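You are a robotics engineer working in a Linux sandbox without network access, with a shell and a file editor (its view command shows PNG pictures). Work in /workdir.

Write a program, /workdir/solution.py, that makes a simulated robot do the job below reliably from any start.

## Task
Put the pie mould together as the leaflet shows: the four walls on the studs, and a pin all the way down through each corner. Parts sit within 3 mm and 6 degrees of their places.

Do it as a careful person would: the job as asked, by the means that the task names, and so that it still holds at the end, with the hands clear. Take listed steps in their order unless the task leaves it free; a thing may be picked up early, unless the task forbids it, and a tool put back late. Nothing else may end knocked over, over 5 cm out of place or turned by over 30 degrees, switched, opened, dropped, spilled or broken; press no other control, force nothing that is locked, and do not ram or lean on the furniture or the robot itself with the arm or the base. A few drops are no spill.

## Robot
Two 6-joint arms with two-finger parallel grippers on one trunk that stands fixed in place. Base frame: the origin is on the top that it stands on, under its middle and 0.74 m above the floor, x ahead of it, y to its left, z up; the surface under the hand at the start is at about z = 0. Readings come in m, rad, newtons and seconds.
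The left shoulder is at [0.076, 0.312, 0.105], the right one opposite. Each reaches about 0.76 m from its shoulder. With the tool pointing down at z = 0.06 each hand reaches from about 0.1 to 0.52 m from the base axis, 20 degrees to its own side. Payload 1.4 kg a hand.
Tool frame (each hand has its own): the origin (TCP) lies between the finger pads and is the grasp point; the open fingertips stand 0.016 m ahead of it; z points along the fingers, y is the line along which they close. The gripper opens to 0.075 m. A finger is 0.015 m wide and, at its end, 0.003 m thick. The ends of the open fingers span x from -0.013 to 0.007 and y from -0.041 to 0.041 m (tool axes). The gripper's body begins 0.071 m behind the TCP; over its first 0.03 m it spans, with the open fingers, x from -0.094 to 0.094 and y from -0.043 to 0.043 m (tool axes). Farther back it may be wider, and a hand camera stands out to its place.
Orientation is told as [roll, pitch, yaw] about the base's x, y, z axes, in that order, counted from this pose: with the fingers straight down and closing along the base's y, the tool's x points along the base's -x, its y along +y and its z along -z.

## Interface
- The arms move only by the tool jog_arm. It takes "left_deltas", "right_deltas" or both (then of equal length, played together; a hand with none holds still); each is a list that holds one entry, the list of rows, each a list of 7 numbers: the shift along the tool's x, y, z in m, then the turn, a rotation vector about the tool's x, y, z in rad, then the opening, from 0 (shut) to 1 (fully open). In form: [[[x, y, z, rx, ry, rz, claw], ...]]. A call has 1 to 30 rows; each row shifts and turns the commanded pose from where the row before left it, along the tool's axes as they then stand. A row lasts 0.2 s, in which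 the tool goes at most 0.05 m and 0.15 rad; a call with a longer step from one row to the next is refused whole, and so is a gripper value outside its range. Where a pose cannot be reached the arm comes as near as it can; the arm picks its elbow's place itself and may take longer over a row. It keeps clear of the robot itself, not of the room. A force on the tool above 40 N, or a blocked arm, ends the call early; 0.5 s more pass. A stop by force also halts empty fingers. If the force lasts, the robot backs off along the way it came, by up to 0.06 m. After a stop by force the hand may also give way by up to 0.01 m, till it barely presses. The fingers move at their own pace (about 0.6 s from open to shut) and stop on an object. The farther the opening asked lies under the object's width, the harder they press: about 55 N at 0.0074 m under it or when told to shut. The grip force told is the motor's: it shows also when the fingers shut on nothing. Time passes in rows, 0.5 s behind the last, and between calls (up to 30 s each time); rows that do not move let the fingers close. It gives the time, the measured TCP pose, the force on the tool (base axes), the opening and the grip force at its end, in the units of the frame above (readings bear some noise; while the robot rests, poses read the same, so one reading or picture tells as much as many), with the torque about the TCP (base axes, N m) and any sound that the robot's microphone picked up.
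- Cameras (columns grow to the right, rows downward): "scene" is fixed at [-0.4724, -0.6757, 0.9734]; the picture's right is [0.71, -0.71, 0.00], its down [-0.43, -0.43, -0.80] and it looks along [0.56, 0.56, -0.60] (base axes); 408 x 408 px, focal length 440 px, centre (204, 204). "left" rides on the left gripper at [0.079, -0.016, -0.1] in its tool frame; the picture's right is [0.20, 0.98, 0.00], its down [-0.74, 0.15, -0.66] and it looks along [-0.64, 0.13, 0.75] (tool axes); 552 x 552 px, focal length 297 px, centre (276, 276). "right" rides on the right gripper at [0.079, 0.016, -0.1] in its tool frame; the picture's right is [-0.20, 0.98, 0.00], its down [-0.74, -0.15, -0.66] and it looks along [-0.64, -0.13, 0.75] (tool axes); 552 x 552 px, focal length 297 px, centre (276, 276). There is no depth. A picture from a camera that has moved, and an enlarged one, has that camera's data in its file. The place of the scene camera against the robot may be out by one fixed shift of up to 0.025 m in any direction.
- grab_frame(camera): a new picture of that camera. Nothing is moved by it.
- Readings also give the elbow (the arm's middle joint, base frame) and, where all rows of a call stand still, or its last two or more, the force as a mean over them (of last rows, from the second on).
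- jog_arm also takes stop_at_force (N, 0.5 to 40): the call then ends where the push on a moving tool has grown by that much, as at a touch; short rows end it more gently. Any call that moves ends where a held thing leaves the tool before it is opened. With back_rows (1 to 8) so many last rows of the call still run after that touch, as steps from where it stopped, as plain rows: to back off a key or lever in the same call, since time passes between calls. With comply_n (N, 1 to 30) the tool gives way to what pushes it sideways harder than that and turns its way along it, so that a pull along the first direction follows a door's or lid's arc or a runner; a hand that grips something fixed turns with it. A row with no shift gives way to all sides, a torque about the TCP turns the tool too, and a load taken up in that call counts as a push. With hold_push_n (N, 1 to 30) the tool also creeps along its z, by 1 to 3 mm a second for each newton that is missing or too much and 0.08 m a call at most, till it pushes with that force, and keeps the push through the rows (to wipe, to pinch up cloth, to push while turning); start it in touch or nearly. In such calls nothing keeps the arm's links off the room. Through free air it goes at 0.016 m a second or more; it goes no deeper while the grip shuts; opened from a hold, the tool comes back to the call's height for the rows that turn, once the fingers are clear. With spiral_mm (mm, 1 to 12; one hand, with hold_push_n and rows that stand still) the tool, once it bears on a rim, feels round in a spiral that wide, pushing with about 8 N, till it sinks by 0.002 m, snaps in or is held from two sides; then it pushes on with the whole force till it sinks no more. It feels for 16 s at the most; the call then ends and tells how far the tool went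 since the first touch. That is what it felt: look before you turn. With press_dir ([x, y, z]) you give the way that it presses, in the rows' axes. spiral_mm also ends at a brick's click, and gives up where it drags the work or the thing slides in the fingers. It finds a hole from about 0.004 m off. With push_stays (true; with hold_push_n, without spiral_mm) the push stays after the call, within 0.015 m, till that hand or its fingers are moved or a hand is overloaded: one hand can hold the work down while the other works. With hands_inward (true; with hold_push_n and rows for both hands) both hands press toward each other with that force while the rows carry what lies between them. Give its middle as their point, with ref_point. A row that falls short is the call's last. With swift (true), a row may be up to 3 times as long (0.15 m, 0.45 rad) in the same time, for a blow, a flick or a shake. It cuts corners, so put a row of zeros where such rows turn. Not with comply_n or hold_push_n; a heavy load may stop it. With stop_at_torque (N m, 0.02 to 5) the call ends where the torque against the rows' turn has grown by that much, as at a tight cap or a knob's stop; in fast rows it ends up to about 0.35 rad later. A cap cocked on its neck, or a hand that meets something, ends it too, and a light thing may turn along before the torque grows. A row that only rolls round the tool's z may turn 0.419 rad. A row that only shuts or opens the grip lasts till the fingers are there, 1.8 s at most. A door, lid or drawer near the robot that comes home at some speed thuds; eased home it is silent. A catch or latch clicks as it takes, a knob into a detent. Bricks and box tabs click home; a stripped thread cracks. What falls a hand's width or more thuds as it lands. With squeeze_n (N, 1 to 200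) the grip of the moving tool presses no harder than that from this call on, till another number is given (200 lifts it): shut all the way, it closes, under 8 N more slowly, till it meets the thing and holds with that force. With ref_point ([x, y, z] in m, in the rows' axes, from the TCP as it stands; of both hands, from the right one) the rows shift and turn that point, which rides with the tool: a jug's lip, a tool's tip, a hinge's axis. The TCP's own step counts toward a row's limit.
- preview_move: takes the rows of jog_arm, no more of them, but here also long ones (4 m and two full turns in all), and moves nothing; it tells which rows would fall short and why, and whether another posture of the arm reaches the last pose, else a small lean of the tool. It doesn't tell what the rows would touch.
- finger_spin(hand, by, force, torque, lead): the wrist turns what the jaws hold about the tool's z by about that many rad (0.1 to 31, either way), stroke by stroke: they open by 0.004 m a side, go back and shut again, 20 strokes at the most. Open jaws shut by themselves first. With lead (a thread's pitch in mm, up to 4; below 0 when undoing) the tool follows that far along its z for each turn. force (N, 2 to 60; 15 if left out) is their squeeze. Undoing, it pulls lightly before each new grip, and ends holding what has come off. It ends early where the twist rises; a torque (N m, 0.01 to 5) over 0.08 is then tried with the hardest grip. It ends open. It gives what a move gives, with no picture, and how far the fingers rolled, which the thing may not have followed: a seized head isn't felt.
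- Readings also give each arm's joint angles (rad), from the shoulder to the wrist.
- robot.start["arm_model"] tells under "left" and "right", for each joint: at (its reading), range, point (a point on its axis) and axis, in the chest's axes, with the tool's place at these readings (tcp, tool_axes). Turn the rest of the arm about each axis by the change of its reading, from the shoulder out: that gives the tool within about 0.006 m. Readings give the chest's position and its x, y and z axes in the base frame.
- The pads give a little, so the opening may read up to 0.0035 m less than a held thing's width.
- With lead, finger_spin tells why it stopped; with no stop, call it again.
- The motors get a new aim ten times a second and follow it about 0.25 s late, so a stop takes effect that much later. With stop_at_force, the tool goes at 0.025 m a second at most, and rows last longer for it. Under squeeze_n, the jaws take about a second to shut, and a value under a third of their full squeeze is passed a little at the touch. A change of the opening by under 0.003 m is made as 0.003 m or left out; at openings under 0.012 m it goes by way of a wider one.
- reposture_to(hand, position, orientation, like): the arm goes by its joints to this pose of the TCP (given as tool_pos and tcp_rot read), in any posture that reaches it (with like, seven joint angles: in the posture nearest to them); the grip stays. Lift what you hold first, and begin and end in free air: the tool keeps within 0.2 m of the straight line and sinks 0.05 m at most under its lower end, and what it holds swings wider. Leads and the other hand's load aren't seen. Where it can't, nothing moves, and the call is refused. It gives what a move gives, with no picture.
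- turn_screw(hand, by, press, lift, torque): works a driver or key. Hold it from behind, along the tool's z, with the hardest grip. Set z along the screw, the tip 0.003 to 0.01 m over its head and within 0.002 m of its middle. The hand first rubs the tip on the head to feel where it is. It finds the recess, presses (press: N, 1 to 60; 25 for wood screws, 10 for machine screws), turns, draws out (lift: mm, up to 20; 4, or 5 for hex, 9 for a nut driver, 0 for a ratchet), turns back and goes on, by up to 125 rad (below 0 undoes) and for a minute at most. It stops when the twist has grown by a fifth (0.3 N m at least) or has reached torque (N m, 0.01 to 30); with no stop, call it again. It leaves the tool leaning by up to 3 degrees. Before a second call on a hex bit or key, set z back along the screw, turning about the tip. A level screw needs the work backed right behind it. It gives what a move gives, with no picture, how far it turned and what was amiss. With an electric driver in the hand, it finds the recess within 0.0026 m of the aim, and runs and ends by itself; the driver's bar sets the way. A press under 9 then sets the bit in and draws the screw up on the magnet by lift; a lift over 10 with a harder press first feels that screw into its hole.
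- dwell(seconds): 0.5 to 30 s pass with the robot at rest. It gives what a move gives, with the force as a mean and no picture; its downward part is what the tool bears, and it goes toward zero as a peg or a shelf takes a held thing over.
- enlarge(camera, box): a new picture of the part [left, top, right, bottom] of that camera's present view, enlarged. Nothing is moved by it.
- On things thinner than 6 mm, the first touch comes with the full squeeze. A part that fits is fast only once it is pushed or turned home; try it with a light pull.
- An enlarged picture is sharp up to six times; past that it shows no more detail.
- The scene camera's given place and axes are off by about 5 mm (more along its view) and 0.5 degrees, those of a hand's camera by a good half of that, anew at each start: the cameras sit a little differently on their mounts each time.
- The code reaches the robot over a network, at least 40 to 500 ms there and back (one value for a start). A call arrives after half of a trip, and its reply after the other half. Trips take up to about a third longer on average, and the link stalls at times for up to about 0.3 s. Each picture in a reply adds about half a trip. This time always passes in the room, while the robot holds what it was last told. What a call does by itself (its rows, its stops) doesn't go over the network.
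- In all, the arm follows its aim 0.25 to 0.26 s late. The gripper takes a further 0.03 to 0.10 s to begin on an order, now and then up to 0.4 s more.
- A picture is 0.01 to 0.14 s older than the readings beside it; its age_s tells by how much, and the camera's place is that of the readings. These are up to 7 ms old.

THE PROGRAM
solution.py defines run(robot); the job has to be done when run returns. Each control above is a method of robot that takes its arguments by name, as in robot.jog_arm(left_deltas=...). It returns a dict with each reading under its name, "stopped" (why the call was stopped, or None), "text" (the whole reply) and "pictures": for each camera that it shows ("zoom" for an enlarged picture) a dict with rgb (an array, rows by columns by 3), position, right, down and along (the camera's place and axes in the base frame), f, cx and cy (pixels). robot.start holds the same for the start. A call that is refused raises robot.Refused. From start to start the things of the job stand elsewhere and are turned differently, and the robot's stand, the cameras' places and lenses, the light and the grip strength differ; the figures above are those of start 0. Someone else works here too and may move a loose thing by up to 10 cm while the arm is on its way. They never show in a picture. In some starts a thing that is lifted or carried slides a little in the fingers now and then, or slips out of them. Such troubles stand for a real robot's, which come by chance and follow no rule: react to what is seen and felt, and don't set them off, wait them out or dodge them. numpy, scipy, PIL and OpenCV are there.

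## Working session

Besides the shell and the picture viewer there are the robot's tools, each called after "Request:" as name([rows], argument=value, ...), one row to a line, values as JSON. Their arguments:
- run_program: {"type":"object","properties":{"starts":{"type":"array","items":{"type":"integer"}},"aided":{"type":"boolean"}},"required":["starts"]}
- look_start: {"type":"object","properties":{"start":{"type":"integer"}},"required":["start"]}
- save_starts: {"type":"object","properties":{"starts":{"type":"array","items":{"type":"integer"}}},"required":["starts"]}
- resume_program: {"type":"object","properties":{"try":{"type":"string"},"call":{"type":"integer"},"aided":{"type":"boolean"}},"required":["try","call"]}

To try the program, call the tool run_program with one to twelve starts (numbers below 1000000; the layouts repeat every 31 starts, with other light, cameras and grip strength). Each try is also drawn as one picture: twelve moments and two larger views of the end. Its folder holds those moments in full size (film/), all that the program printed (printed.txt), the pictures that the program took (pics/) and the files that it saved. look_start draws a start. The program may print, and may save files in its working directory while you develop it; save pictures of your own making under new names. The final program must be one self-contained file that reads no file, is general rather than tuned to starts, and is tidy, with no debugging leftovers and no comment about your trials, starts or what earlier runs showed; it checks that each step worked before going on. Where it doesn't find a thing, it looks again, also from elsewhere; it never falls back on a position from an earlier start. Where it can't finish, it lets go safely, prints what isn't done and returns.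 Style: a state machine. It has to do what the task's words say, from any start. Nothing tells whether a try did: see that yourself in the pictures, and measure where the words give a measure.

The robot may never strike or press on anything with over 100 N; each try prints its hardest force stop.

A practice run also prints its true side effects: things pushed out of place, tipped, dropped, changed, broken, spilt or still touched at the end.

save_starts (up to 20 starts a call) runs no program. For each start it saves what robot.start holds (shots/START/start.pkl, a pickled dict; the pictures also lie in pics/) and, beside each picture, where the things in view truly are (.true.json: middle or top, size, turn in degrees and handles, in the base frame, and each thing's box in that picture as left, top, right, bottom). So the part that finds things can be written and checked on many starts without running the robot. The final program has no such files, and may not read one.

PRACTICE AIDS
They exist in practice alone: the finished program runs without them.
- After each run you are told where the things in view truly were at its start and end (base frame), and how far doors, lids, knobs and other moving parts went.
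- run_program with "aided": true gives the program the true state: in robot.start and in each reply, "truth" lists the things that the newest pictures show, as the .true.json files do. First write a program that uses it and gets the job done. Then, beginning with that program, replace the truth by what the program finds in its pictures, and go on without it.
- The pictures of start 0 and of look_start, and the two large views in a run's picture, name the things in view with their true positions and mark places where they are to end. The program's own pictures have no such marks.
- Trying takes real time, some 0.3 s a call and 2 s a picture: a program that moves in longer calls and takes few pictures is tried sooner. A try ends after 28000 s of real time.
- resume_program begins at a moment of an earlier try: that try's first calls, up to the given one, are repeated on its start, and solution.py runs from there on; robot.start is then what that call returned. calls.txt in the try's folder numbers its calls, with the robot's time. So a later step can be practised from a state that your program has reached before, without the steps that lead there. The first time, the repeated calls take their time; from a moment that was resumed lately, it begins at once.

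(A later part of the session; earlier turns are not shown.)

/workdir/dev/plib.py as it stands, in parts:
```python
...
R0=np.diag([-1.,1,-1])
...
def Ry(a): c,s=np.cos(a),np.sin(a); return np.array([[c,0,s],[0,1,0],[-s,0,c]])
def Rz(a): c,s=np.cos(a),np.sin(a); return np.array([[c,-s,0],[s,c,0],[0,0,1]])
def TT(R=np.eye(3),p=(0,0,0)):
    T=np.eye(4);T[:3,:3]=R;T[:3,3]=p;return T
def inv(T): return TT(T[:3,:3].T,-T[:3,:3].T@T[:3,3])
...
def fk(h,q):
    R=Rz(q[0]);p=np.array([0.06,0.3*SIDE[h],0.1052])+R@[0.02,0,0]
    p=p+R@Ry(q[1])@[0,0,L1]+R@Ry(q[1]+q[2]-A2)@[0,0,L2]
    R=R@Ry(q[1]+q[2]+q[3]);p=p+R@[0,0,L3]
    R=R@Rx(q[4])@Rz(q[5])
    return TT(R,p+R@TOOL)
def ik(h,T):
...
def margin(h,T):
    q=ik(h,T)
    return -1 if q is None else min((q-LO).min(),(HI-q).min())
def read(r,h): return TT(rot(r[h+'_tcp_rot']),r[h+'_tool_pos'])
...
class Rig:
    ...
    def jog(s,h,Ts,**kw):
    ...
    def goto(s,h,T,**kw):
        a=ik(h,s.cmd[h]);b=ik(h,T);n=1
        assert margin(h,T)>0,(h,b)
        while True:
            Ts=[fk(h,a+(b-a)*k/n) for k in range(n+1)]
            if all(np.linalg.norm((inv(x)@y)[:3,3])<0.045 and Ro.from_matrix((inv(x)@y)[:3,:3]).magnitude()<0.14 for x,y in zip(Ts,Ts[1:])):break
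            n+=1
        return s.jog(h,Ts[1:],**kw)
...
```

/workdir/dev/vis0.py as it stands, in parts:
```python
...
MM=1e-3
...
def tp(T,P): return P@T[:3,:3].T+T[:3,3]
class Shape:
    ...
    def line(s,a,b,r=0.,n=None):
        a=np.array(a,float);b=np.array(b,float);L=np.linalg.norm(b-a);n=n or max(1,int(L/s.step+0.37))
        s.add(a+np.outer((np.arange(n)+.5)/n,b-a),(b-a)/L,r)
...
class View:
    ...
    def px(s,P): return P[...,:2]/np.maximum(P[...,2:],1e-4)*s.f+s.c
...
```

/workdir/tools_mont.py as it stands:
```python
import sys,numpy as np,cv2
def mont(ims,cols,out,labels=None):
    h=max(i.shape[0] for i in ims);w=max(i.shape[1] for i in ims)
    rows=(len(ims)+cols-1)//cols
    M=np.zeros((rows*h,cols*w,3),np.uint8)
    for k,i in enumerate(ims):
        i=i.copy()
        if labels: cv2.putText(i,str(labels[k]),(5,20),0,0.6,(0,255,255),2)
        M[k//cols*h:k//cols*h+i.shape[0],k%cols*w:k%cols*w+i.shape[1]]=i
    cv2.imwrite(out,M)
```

```bash
cd /workdir; python -c "
import pickle,cv2,numpy as np
from tools_mont import mont
L=pickle.load(open(f'runs/007_start1/log.pkl','rb'))
O=[l for l in L if l['tag']=='other']
mont([l['pic']['rgb'][...,::-1] for l in [O[0],O[1],O[3],O[4],O[6],O[9],L[4],L[5],L[6]]],3,'tmp/a.png')
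"
```

```text
(no output)
```

View /workdir/tmp/a.png

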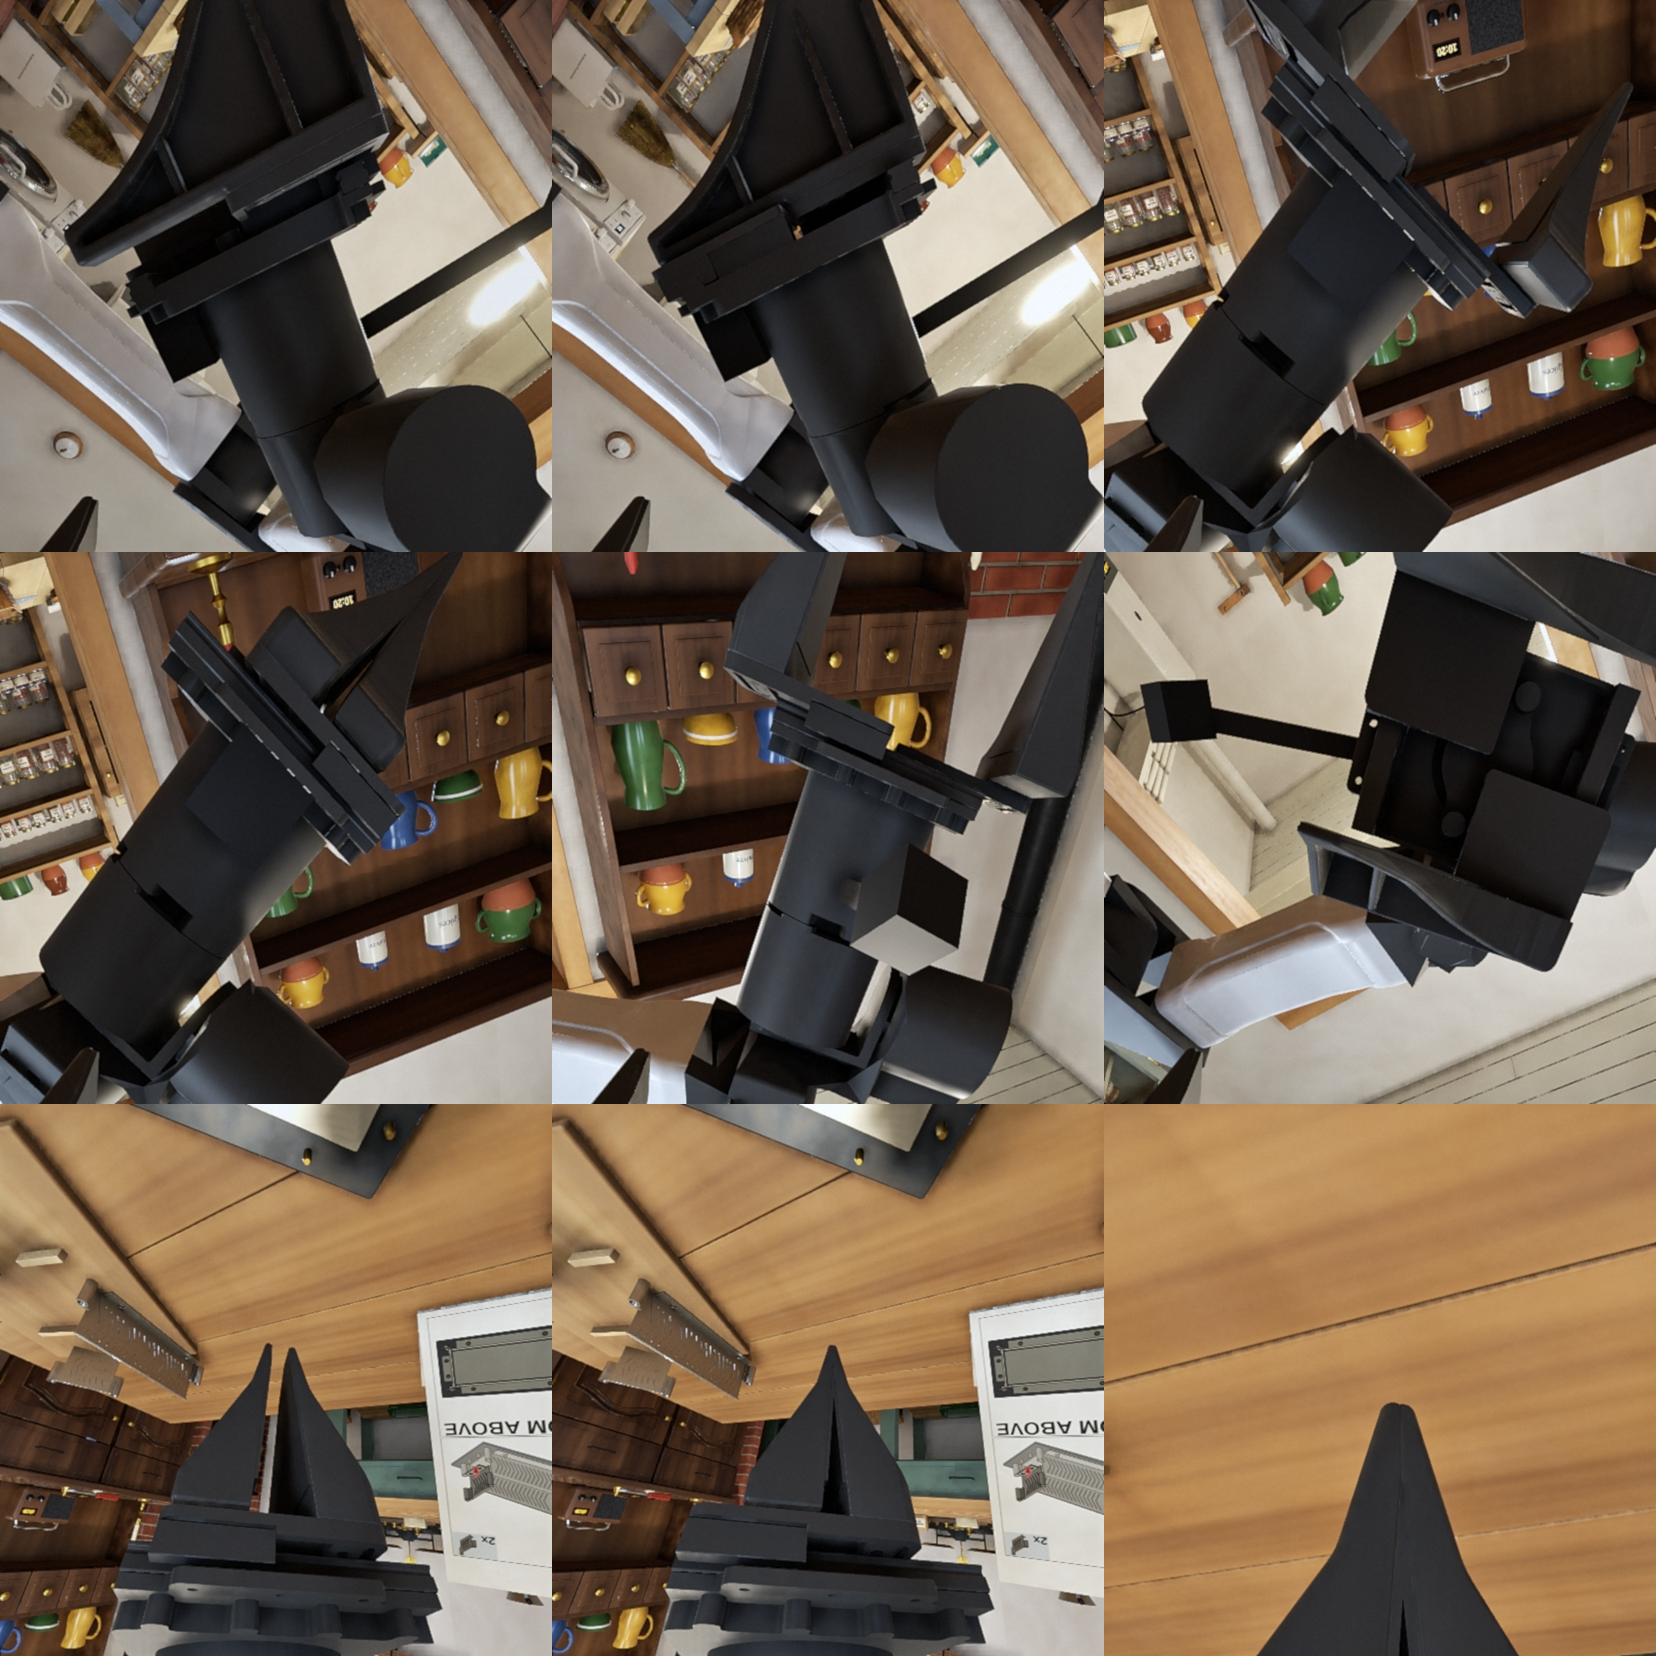

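```bash
cd /workdir; cat > dev/hand1.py <<'EOF'
import sys;sys.path.insert(0,'dev');sys.path.insert(0,'.')
from vis0 import *
from tools_mont import mont
ims=[]
for s in(1,3):
    L=pickle.load(open(f'runs/007_start{s}/log.pkl','rb'));O=[l for l in L if l['tag']=='other']
    for i,ax,off in((2,0,0),(5,1,-0.03)):
        l=O[i];v=View(l['pic']);T=inv(v.T)@read(l['state'],'right');k=2.6
        a,z=np.meshgrid(np.arange(-130,110,1/k),np.arange(-250,40,1/k));P=np.zeros(a.shape+(3,));P[...,ax]=a*MM;P[...,2]=z*MM;P[...,1-ax]=off
        u=v.px(tp(T,P)).astype(np.float32);im=cv2.remap(v.rgb[...,::-1],u[...,0],u[...,1],cv2.INTER_CUBIC);im=(255*(im/255)**0.55).astype(np.uint8)
        for g in range(-120,110,20):cv2.line(im,(int((g+130)*k),0),(int((g+130)*k),2000),(0,255,0) if g else (0,0,255),1);cv2.putText(im,str(g),(int((g+130)*k),40),0,0.4,(0,0,255))
        for g in range(-240,40,20):cv2.line(im,(0,int((g+250)*k)),(2000,int((g+250)*k)),(0,255,0) if g else (0,0,255),1);cv2.putText(im,str(g),(0,int((g+250)*k)),0,0.4,(0,0,255))
        ims.append(im)
mont([ims[0],ims[2],ims[1]],3,'tmp/a.png')
EOF
python dev/hand1.py
```

```text
(no output)
```

View /workdir/tmp/a.png

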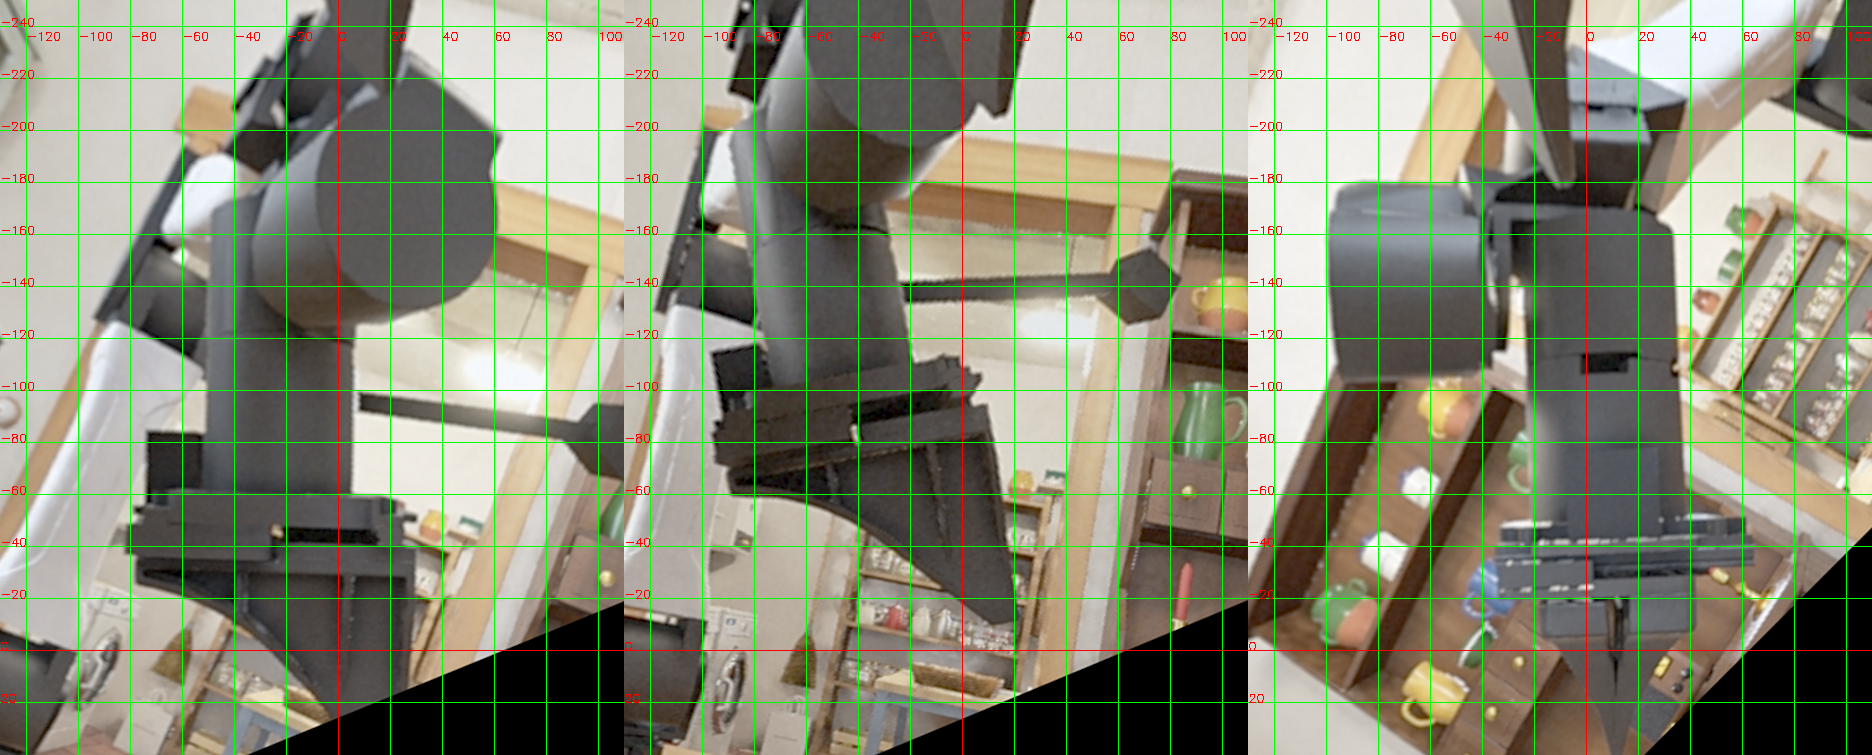

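```bash
cd /workdir; cat > dev/p5.py <<'EOF'
def run(robot):
    g=Rig(robot);home=np.array([0,-0.2,1.57,1.48,0,0]);h='right';out=[]
    g.goto(h,fk(h,home));g.grip[h]=0.1
    R=Rz(0.8)@Ry(-0.3)@R0
    T=TT(R,[0.35,0.0,0.12]);g.goto(h,T);T=TT(R,[0.35,0.0,0.06]);g.line(h,T);q0=ik(h,T)
    def show(tag):
        M=read(g.last,h);out.append(' '.join(map(str,[tag,'cmd',((g.cmd[h][:3,3]-T[:3,3])*1000).round(1),'read',((M[:3,3]-T[:3,3])*1000).round(1),'qerr',((ik(h,M)-ik(h,g.cmd[h]))*1000).round(0),'F',g.last[h+'_contact_force'],g.last['stopped'],g.last['time_s']])))
    show('0');g.last=robot.dwell(seconds=2);show('dwell')
    for ax in range(3):
        for d in(1,1,1,1,-1,-1,-1,-1,-1,-1,2):
            g.line(h,TT(p=np.eye(3)[ax]*d*0.001)@g.cmd[h]);show(f'{ax} {d}')
    for rep in range(3):
        g.jog(h,[fk(h,q0+a*np.array([1,1,1,2,2,2])) for a in(.012,-.01,.008,-.006,.004,-.003,.002,-.001,0)]);show('dither')
    g.line(h,TT(p=[0,0,-0.06])@g.cmd[h],step=0.003,stop_at_force=6);show('touch');out.append(g.last['text'])
    g.jog(h,[g.cmd[h]]*3);show('still')
    g.line(h,TT(p=[0,0,0.02])@g.cmd[h],step=0.005);show('up20')
    g.line(h,TT(p=[0,0,0.02])@g.cmd[h],step=0.005);show('up20')
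    open('out.txt','w').write('\n'.join(out))
EOF
cat dev/plib.py dev/p5.py > solution.py; python -c "
exec(open('solution.py').read())
R=Rz(0.8)@Ry(-0.3)@R0
for z in(.12,.06,0):print(margin('right',TT(R,[0.35,0.0,z])),ik('right',TT(R,[0.35,0.0,z])))
"
```

```text
0.4224011479336367 [0.8024 0.4586 1.2704 1.1126 0.0007 0.0023]
0.6568367946750928 [0.8024 0.4674 1.496  0.8782 0.0007 0.0023]
0.8723122144477757 [0.8024 0.5276 1.6513 0.6627 0.0007 0.0023]
```

Request:
run_program(starts=[0,3])

```text
start 0: the program ran to its end; ended at 61 s after 44 calls; force stops 0; side effects: none; picture: runs/008_start0/film.png
truly, at the start (base frame, m): mould floor middle [0.341, 0.041, 0.009], turned 22.0 degrees; long mould wall middle [0.326, 0.567, 0.004], turned 174.0 degrees; short mould wall middle [0.206, 0.209, 0.031], turned -106.0 degrees; mould pin middle [0.27, 0.411, 0.051], turned -90.0 degrees; mould pin middle [0.23, 0.461, 0.051], turned -90.0 degrees; long mould wall middle [0.456, -0.311, 0.043], turned -98.0 degrees; short mould wall middle [0.303, -0.285, 0.043], turned 92.0 degrees; mould pin middle [0.384, -0.296, 0.051], turned -85.0 degrees; mould pin middle [0.349, -0.35, 0.051], turned -85.0 degrees; dark mould parts board middle [0.421, -0.259, 0.021], turned -85.0 degrees; pale mould parts board middle [0.31, 0.375, 0.021], turned -90.0 degrees; mould leaflet middle [0.663, 0.376, 0.133], turned -95.0 degrees; gift box leaflet middle [0.034, 0.4, -0.179], turned -90.0 degrees
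truly, at the end (base frame, m): mould floor middle [0.341, 0.041, 0.009], turned 22.0 degrees; long mould wall middle [0.326, 0.567, 0.004], turned 174.0 degrees; short mould wall middle [0.206, 0.209, 0.031], turned -106.0 degrees; mould pin middle [0.27, 0.411, 0.051], turned -90.0 degrees; mould pin middle [0.23, 0.461, 0.051], turned -90.0 degrees; long mould wall middle [0.456, -0.311, 0.043], turned -98.0 degrees; short mould wall middle [0.303, -0.285, 0.043], turned 92.0 degrees; mould pin middle [0.384, -0.296, 0.051], turned -85.0 degrees; mould pin middle [0.349, -0.35, 0.051], turned -85.0 degrees; pale mould parts board middle [0.31, 0.375, 0.021], turned -90.0 degrees; dark mould parts board middle [0.421, -0.259, 0.021], turned -85.0 degrees; mould leaflet middle [0.663, 0.376, 0.133], turned -95.0 degrees; gift box leaflet middle [0.034, 0.4, -0.179], turned -90.0 degrees
STOP stopped in row 15 (right hand): the force on the tool changed by as much as was asked; the commanded pose now lies on the row's line, as far along as the tool got []

start 3: the program ran to its end; ended at 65 s after 44 calls; force stops 0; side effects: none; picture: runs/008_start3/film.png
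truly, at the start (base frame, m): mould floor middle [0.398, -0.053, 0.009], turned 4.0 degrees; long mould wall middle [0.426, 0.281, 0.043], turned 72.0 degrees; short mould wall middle [0.304, 0.16, 0.043], turned -118.0 degrees; mould pin middle [0.278, 0.314, 0.051], turned -92.0 degrees; mould pin middle [0.24, 0.366, 0.051], turned -92.0 degrees; long mould wall middle [0.419, -0.332, 0.043], turned -75.0 degrees; short mould wall middle [0.456, -0.205, 0.043], turned 103.0 degrees; mould pin middle [0.34, -0.387, 0.051], turned -75.0 degrees; dark mould parts board middle [0.37, -0.344, 0.021], turned -75.0 degrees; pale mould parts board middle [0.316, 0.277, 0.021], turned -92.0 degrees; mould leaflet middle [0.6, 0.318, 0.133], turned -86.0 degrees; blue gift box right lid wing middle [0.45, 0.22, -0.31], turned to 0.0 degrees (shut 90.0, open 0.0)
truly, at the end (base frame, m): mould floor middle [0.398, -0.053, 0.009], turned 4.0 degrees; long mould wall middle [0.426, 0.281, 0.043], turned 72.0 degrees; short mould wall middle [0.304, 0.16, 0.043], turned -118.0 degrees; mould pin middle [0.278, 0.314, 0.051], turned -92.0 degrees; mould pin middle [0.24, 0.366, 0.051], turned -92.0 degrees; long mould wall middle [0.419, -0.332, 0.043], turned -75.0 degrees; pale mould parts board middle [0.316, 0.277, 0.021], turned -92.0 degrees; mould leaflet middle [0.6, 0.318, 0.133], turned -86.0 degrees; dark mould parts board middle [0.37, -0.344, 0.021], turned -75.0 degrees; blue gift box right lid wing middle [0.45, 0.22, -0.31], turned to 0.0 degrees (shut 90.0, open 0.0)
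truly, parts that move: blue gift box right lid wing turns from 90 (shut) to 0 (open) degrees: 0 at the start, 0 to 0 on the way, 0 at the end
STOP stopped in row 5 (right hand): the force on the tool changed by as much as was asked; the commanded pose now lies on the row's line, as far along as the tool got []
```

```bash
cd /workdir; cat runs/008_start0/out.txt; echo; cut -c1-150 runs/008_start3/out.txt | head -40
```

```text
0 cmd [0. 0. 0.] read [0.3 0.9 4. ] qerr [  1.  -3. -12.  10.   2.   7.] F [2.4, 2.4, 2.0] None 5.5
dwell cmd [0. 0. 0.] read [0.  0.9 3.8] qerr [  2.  -3. -10.   9.   2.   7.] F [1.5, 1.5, 0.5] None 8.4
0 1 cmd [1. 0. 0.] read [0.2 0.7 3.5] qerr [ 3. -4. -8. 10.  2.  6.] F [-0.7, -1.1, 0.7] None 9.4
0 1 cmd [2. 0. 0.] read [0.4 0.3 2.3] qerr [ 4. -3. -5. 10.  4.  5.] F [-2.5, -3.7, -2.4] None 10.5
0 1 cmd [3. 0. 0.] read [ 1.3 -0.4  2.2] qerr [ 3. -5. -1.  9.  4.  5.] F [-1.5, -0.9, -0.5] None 11.6
0 1 cmd [4. 0. 0.] read [2.5 0.5 1.8] qerr [ 4. -4. -2.  5.  4.  6.] F [-3.3, -1.6, -0.4] None 12.7
0 -1 cmd [3. 0. 0.] read [2.5 0.5 2. ] qerr [ 3. -1. -6.  7.  3.  4.] F [-1.0, 0.3, 0.2] None 13.8
0 -1 cmd [2. 0. 0.] read [2.1 0.5 1.8] qerr [ 2.  1. -8.  8.  3.  3.] F [1.6, 0.2, -0.1] None 14.9
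0 -1 cmd [1. 0. 0.] read [1.2 0.1 0.9] qerr [ 1.  3. -9.  8.  3.  3.] F [1.9, 2.0, 1.1] None 15.9
0 -1 cmd [0. 0. 0.] read [-0.1 -0.5 -0.4] qerr [ 0.  5. -7.  9.  2.  1.] F [2.0, 0.2, 0.5] None 17.0
0 -1 cmd [-1.  0.  0.] read [-0.4 -0.2 -0.4] qerr [ -1.   8. -11.  10.   2.   0.] F [1.5, 1.3, 0.4] None 18.1
0 -1 cmd [-2.  0.  0.] read [-1.7 -0.4 -1.4] qerr [-1.  8. -7.  7.  0. -2.] F [2.0, 2.5, 0.4] None 19.1
0 2 cmd [0. 0. 0.] read [-0.8 -1.6 -1.7] qerr [-0.  4.  0.  6.  2.  1.] F [0.9, 1.1, 0.2] None 20.2
1 1 cmd [0. 1. 0.] read [-1.2 -0.9 -1.2] qerr [-0. -0.  5.  4.  2.  1.] F [0.1, -0.8, -0.8] None 21.3
1 1 cmd [0. 2. 0.] read [-1.1  0.4 -0.3] qerr [ 0. -3.  5.  3.  2. -1.] F [-4.8, -5.6, -2.4] None 22.4
1 1 cmd [0. 3. 0.] read [0.5 0.9 0.3] qerr [-4. -3.  3.  2. -1. -2.] F [-5.6, -5.8, -1.6] None 23.4
1 1 cmd [0. 4. 0.] read [0.6 3.  1.5] qerr [-3. -4.  0.  2. -0. -2.] F [2.5, 2.6, 0.5] None 24.6
1 -1 cmd [0. 3. 0.] read [0.9 2.7 1.5] qerr [-2. -1. -4.  3. -0. -1.] F [1.7, 2.5, 0.0] None 25.7
1 -1 cmd [0. 2. 0.] read [0.8 2.7 1.3] qerr [ -0.   3. -10.   7.   0.   1.] F [0.6, -0.2, 1.1] None 26.8
1 -1 cmd [0. 1. 0.] read [ 0.1  1.  -0.3] qerr [-0.  5. -7.  7.  1.  2.] F [-0.2, -0.7, 0.4] None 27.8
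1 -1 cmd [0. 0. 0.] read [-0.6 -0.1 -1.8] qerr [ 1.  7. -4.  5.  1.  3.] F [0.5, 1.9, 0.9] None 28.9
1 -1 cmd [ 0. -1.  0.] read [-0.3 -0.4 -1.8] qerr [ 2.  9. -8.  6.  1.  3.] F [1.4, 2.0, 0.6] None 30.0
1 -1 cmd [ 0. -2.  0.] read [-1.  -1.  -1.6] qerr [ 4.  9. -7.  7.  4.  6.] F [1.4, 1.6, 0.3] None 31.1
1 2 cmd [0. 0. 0.] read [-1.4 -0.6 -1.7] qerr [2. 3. 1. 4. 3. 4.] F [0.6, 0.0, -0.6] None 32.2
2 1 cmd [0. 0. 1.] read [-1.4 -0.6 -1.5] qerr [2. 4. 4. 1. 3. 4.] F [-0.3, -1.1, 0.1] None 33.2
2 1 cmd [0. 0. 2.] read [-1.4 -0.9 -0.8] qerr [ 2.  3.  6. -1.  3.  4.] F [-1.0, -1.0, -0.6] None 34.3
2 1 cmd [0. 0. 3.] read [-1.  -0.5  0.1] qerr [ 2.  5.  3. -0.  3.  4.] F [0.2, -0.8, -1.1] None 35.4
2 1 cmd [0. 0. 4.] read [-0.7 -0.2  1.3] qerr [ 2.  6.  2. -0.  3.  4.] F [-1.7, -0.7, -0.6] None 36.5
2 -1 cmd [0. 0. 3.] read [-0.7 -0.2  1.1] qerr [ 2.  5. -1.  3.  3.  4.] F [0.2, -0.4, -0.1] None 37.5
2 -1 cmd [0. 0. 2.] read [-0.6 -0.1  1.2] qerr [ 2.  5. -5.  7.  3.  4.] F [0.2, 0.3, 0.2] None 38.6
2 -1 cmd [0. 0. 1.] read [-0.3  0.2  1.2] qerr [ 2.  4. -8.  8.  3.  4.] F [0.7, -0.3, -0.1] None 39.7
2 -1 cmd [0. 0. 0.] read [-0.3  0.3  0.5] qerr [ 2.  4. -9. 10.  3.  4.] F [2.2, 2.7, 0.8] None 40.8
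2 -1 cmd [ 0.  0. -1.] read [-0.6 -0.  -0.5] qerr [ 2.  3. -7.  9.  3.  4.] F [1.1, 1.4, 1.5] None 41.8
2 -1 cmd [ 0.  0. -2.] read [-0.6 -0.1 -1.1] qerr [ 2.  2. -7. 10.  3.  4.] F [1.3, 1.1, 0.5] None 42.9
2 2 cmd [0. 0. 0.] read [-0.7 -0.2 -1.1] qerr [ 2.  3. -0.  3.  3.  4.] F [-1.3, -0.4, -1.0] None 44.0
dither cmd [ 0.  0. -0.] read [-0.3 -0.7  0.2] qerr [-1. -0. -1.  4. -2. -2.] F [-0.7, -0.6, 0.1] None 46.7
dither cmd [ 0.  0. -0.] read [ 0.1 -0.4 -0.4] qerr [-1.  1. -0.  1. -1. -4.] F [0.5, 0.3, -0.2] None 49.3
dither cmd [ 0.  0. -0.] read [ 0.2 -0.7 -0.1] qerr [-2.  1. -1.  2. -2. -0.] F [1.7, 2.9, 0.7] None 52.0
touch cmd [  0.   0. -60.] read [  0.7   0.9 -30.6] qerr [ -0. -35. -68.  98.   0.   4.] F [-0.4, 0.4, 0.6] stopped in row 15 (right hand): the force on the tool changed by as much as was asked; the commanded pose now lies on the row's line, as far along as the tool got 56.0
time_s: 56.0
left_tool_pos: [0.2542, 0.4832, 0.1169]
left_tcp_rot: [0.005, 0.003, 0.0]
left_contact_force: [0.9, -1.2, 0.0]
left_torque: [0.0, 0.0, -0.01]
left_grip_width: 0.0749
left_gripper_force: 0.0
left_joint angles: [-0.653, 0.106, 0.0, 1.745, 1.288, 1.576, -0.651]
left_elbow: [0.098, 0.329, 0.3681]
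right_tool_pos: [0.3507, 0.0009, 0.0294]
right_tcp_rot: [0.001, -0.305, 0.796]
right_contact_force: [-0.4, 0.4, 0.6]
right_torque: [-0.05, 0.03, 0.01]
right_grip_width: 0.008
right_gripper_force: 0.0
right_joint angles: [0.801, 0.492, 0.0, 1.585, 0.761, 1.571, 0.005]
right_elbow: [0.1608, -0.1961, 0.338]
right joints allow a turn about the tool's z of: [2.094, -2.094]
chest position: [-0.0001, -0.0001, 0.1052]
chest axes: [[1.0, 0.0, 0.0], [0.0, 1.0, 0.0], [0.0, 0.0, 1.0]]
stopped in row 15 (right hand): the force on the tool changed by as much as was asked; the commanded pose now lies on the row's line, as far along as the tool got
still cmd [  0.   0. -60.] read [  0.3  -0.1 -30.7] qerr [ -1. -36. -66. 100.  -1.  -2.] F [-0.4, -0.2, 0.5] None 57.5
up20 cmd [  0.   0. -40.] read [ -0.5  -0.8 -16.5] qerr [ -1. -19. -68.  95.  -1.  -3.] F [-0.5, -1.5, -1.8] None 59.3
up20 cmd [  0.   0. -20.] read [ 0.6 -0.6  3.8] qerr [ -2. -10. -81.  99.  -1.  -5.] F [-1.0, 0.3, -0.9] None 61.2
0 cmd [0. 0. 0.] read [-0.1  1.9  1.7] qerr [ 3. -2. -4. -1. -2.  1.] F [4.3, 3.6, 1.4] None 5.8
dwell cmd [0. 0. 0.] read [0.2 1.2 0.7] qerr [ 0. -1. -0. -3. -3.  1.] F [0.9, 0.5, 0.4] None 8.8
0 1 cmd [1. 0. 0.] read [0.9 0.8 1. ] qerr [ 0. -3.  1. -3. -2.  3.] F [-1.6, -2.3, -2.8] None 10.0
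0 1 cmd [2. 0. 0.] read [1.1 0.9 0. ] qerr [ 2. -4.  6. -6. -2.  4.] F [-1.1, -0.7, 0.6] None 11.2
0 1 cmd [3. 0. 0.] read [1.4 0.6 0.2] qerr [ 3. -7.  9. -7. -1.  5.] F [-1.2, -1.3, -0.6] None 12.4
0 1 cmd [4. 0. 0.] read [2.7 0.4 1.3] qerr [ 2. -9.  9. -6. -1.  4.] F [-2.0, -1.4, 0.4] None 13.6
0 -1 cmd [3. 0. 0.] read [2.5 0.6 1.6] qerr [ 1. -6.  4. -3. -1.  3.] F [-1.5, -1.3, -1.2] None 14.8
0 -1 cmd [2. 0. 0.] read [2.3 0.7 1.6] qerr [-0. -4. -0. -2. -1.  2.] F [0.1, 0.7, -1.4] None 16.1
0 -1 cmd [1. 0. 0.] read [1.6 1.3 1.6] qerr [ 0. -0. -5.  1. -2. -1.] F [0.7, 1.9, -0.3] None 17.3
0 -1 cmd [0. 0. 0.] read [1.4 0.6 0.9] qerr [-2.  1. -5. -0. -3. -2.] F [1.5, 1.3, 0.7] None 18.5
0 -1 cmd [-1.  0.  0.] read [-0.1 -0.  -0.4] qerr [-2.  5. -5.  3. -3. -3.] F [1.8, 0.3, 0.2] None 19.7
0 -1 cmd [-2.  0.  0.] read [-1.6 -0.6 -1.3] qerr [-3.  5. -3.  3. -2. -1.] F [0.6, 0.6, 0.3] None 20.9
0 2 cmd [0. 0. 0.] read [-0.6 -1.4 -1.2] qerr [-2. -0.  5.  1. -2. -0.] F [-2.1, -2.5, -0.7] None 22.1
1 1 cmd [0. 1. 0.] read [-1.3 -0.7 -1.3] qerr [-1. -3.  9. -1. -2. -0.] F [-0.4, -0.1, -1.6] None 23.4
1 1 cmd [0. 2. 0.] read [-0.8  0.6  0.1] qerr [-2. -6.  9. -3. -3. -2.] F [-1.4, -2.0, 0.0] None 24.6
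1 1 cmd [0. 3. 0.] read [0.2 1.8 0.7] qerr [-3. -7.  8. -5. -3. -3.] F [-1.5, -1.5, -1.2] None 25.9
1 1 cmd [0. 4. 0.] read [0.9 2.8 1.7] qerr [-4. -6.  2. -0. -3. -4.] F [-2.3, -3.6, -1.2] None 27.1
1 -1 cmd [0. 3. 0.] read [0.6 3.  1.8] qerr [-2. -5.  1. -2. -2. -1.] F [1.0, 0.3, 0.8] None 28.3
1 -1 cmd [0. 2. 0.] read [0.9 2.6 1.8] qerr [-1. -3. -3. -1. -2. -0.] F [0.3, 0.7, 0.1] None 29.5
1 -1 cmd [0. 1. 0.] read [0.3 1.5 0.3] qerr [-0.  2. -4.  2. -2.  1.] F [1.1, 1.2, 1.3] None 30.7
1 -1 cmd [0. 0. 0.] read [-0.2  0.8 -0.4] qerr [ 1.  4. -4.  2. -1.  4.] F [1.5, 1.1, 0.0] None 31.9
1 -1 cmd [ 0. -1.  0.] read [-0.7 -0.7 -0.8] qerr [ 1.  4. -3.  4. -1.  3.] F [1.3, 1.6, 1.2] None 33.1
1 -1 cmd [ 0. -2.  0.] read [-1.5 -2.4 -1.3] qerr [ 1.  2.  1.  4. -1.  3.] F [2.8, 2.6, 0.1] None 34.4
1 2 cmd [0. 0. 0.] read [-2.5 -1.4 -1.5] qerr [ 1. -3. 10.  0. -1.  2.] F [-2.2, -0.8, -0.7] None 35.6
2 1 cmd [0. 0. 1.] read [-1.2 -1.   0. ] qerr [-0. -4.  9. -4. -2. -0.] F [-1.2, -1.4, -1.0] None 36.8
2 1 cmd [0. 0. 2.] read [-1.  -0.4  1. ] qerr [ 0. -3.  9. -6. -2.  0.] F [0.2, -1.0, -0.7] None 38.0
2 1 cmd [0. 0. 3.] read [-0.7  0.2  3. ] qerr [ 1. -1.  2. -1. -2.  1.] F [-1.0, -1.5, -1.0] None 39.2
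2 1 cmd [0. 0. 4.] read [-1.   0.2  3.4] qerr [ 1. -2.  5. -3. -2.  1.] F [-1.1, -1.9, -1.3] None 40.4
2 -1 cmd [0. 0. 3.] read [-0.6 -0.1  3.3] qerr [ 0. -2.  2.  0. -2.  0.] F [0.6, 0.6, 0.2] None 41.6
2 -1 cmd [0. 0. 2.] read [-0.5 -0.3  2.9] qerr [-0. -3.  0.  2. -2. -0.] F [0.9, 1.2, 0.9] None 42.9
2 -1 cmd [0. 0. 1.] read [-1.1 -0.1  1.6] qerr [ 1. -4.  3.  1. -2.  1.] F [0.2, 0.4, 1.2] None 44.1
2 -1 cmd [0. 0. 0.] read [-1.2 -0.7  0.3] qerr [ 0. -4.  4.  2. -2.  0.] F [1.4, 1.8, 1.0] None 45.3
2 -1 cmd [ 0.  0. -1.] read [-1.1 -0.7 -0.2] qerr [-0. -4.  2.  4. -2. -0.] F [-3.7, -3.5, -1.1] None 46.5
2 -1 cmd [ 0.  0. -2.] read [-0.7  0.2 -0.1] qerr [ 1. -4. -1.  3. -1.  2.] F [-0.6, -0.1, 0.5] None 47.8
2 2 cmd [0. 0. 0.] read [-1.2  0.7 -0.1] qerr [ 2. -3.  5. -4. -2.  1.] F [-3.0, -5.2, -1.1] None 49.0
dither cmd [ 0.  0. -0.] read [-0.7 -0.6 -1.2] qerr [-1. -0.  5. -2. -2. -2.] F [-0.2, -0.9, 0.1] None 51.8
dither cmd [ 0.  0. -0.] read [ 0.7 -0.2 -0.6] qerr [-2.  1.  1. -3. -2. -1.] F [-2.7, -2.9, -1.7] None 54.6
dither cmd [ 0.  0. -0.] read [-0.2  1.  -0.2] qerr [ 1.  2. -3.  0. -2.  0.] F [2.6, 1.4, 0.7] None 57.4
touch cmd [  0.   0. -60.] read [-0.8  0.1 -7.1] qerr [   1.  -56. -134.  191.   -2.   -0.] F [-0.7, -0.6, -0.8] stopped in row 5 (right hand): the fo
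time_s: 59.4
```

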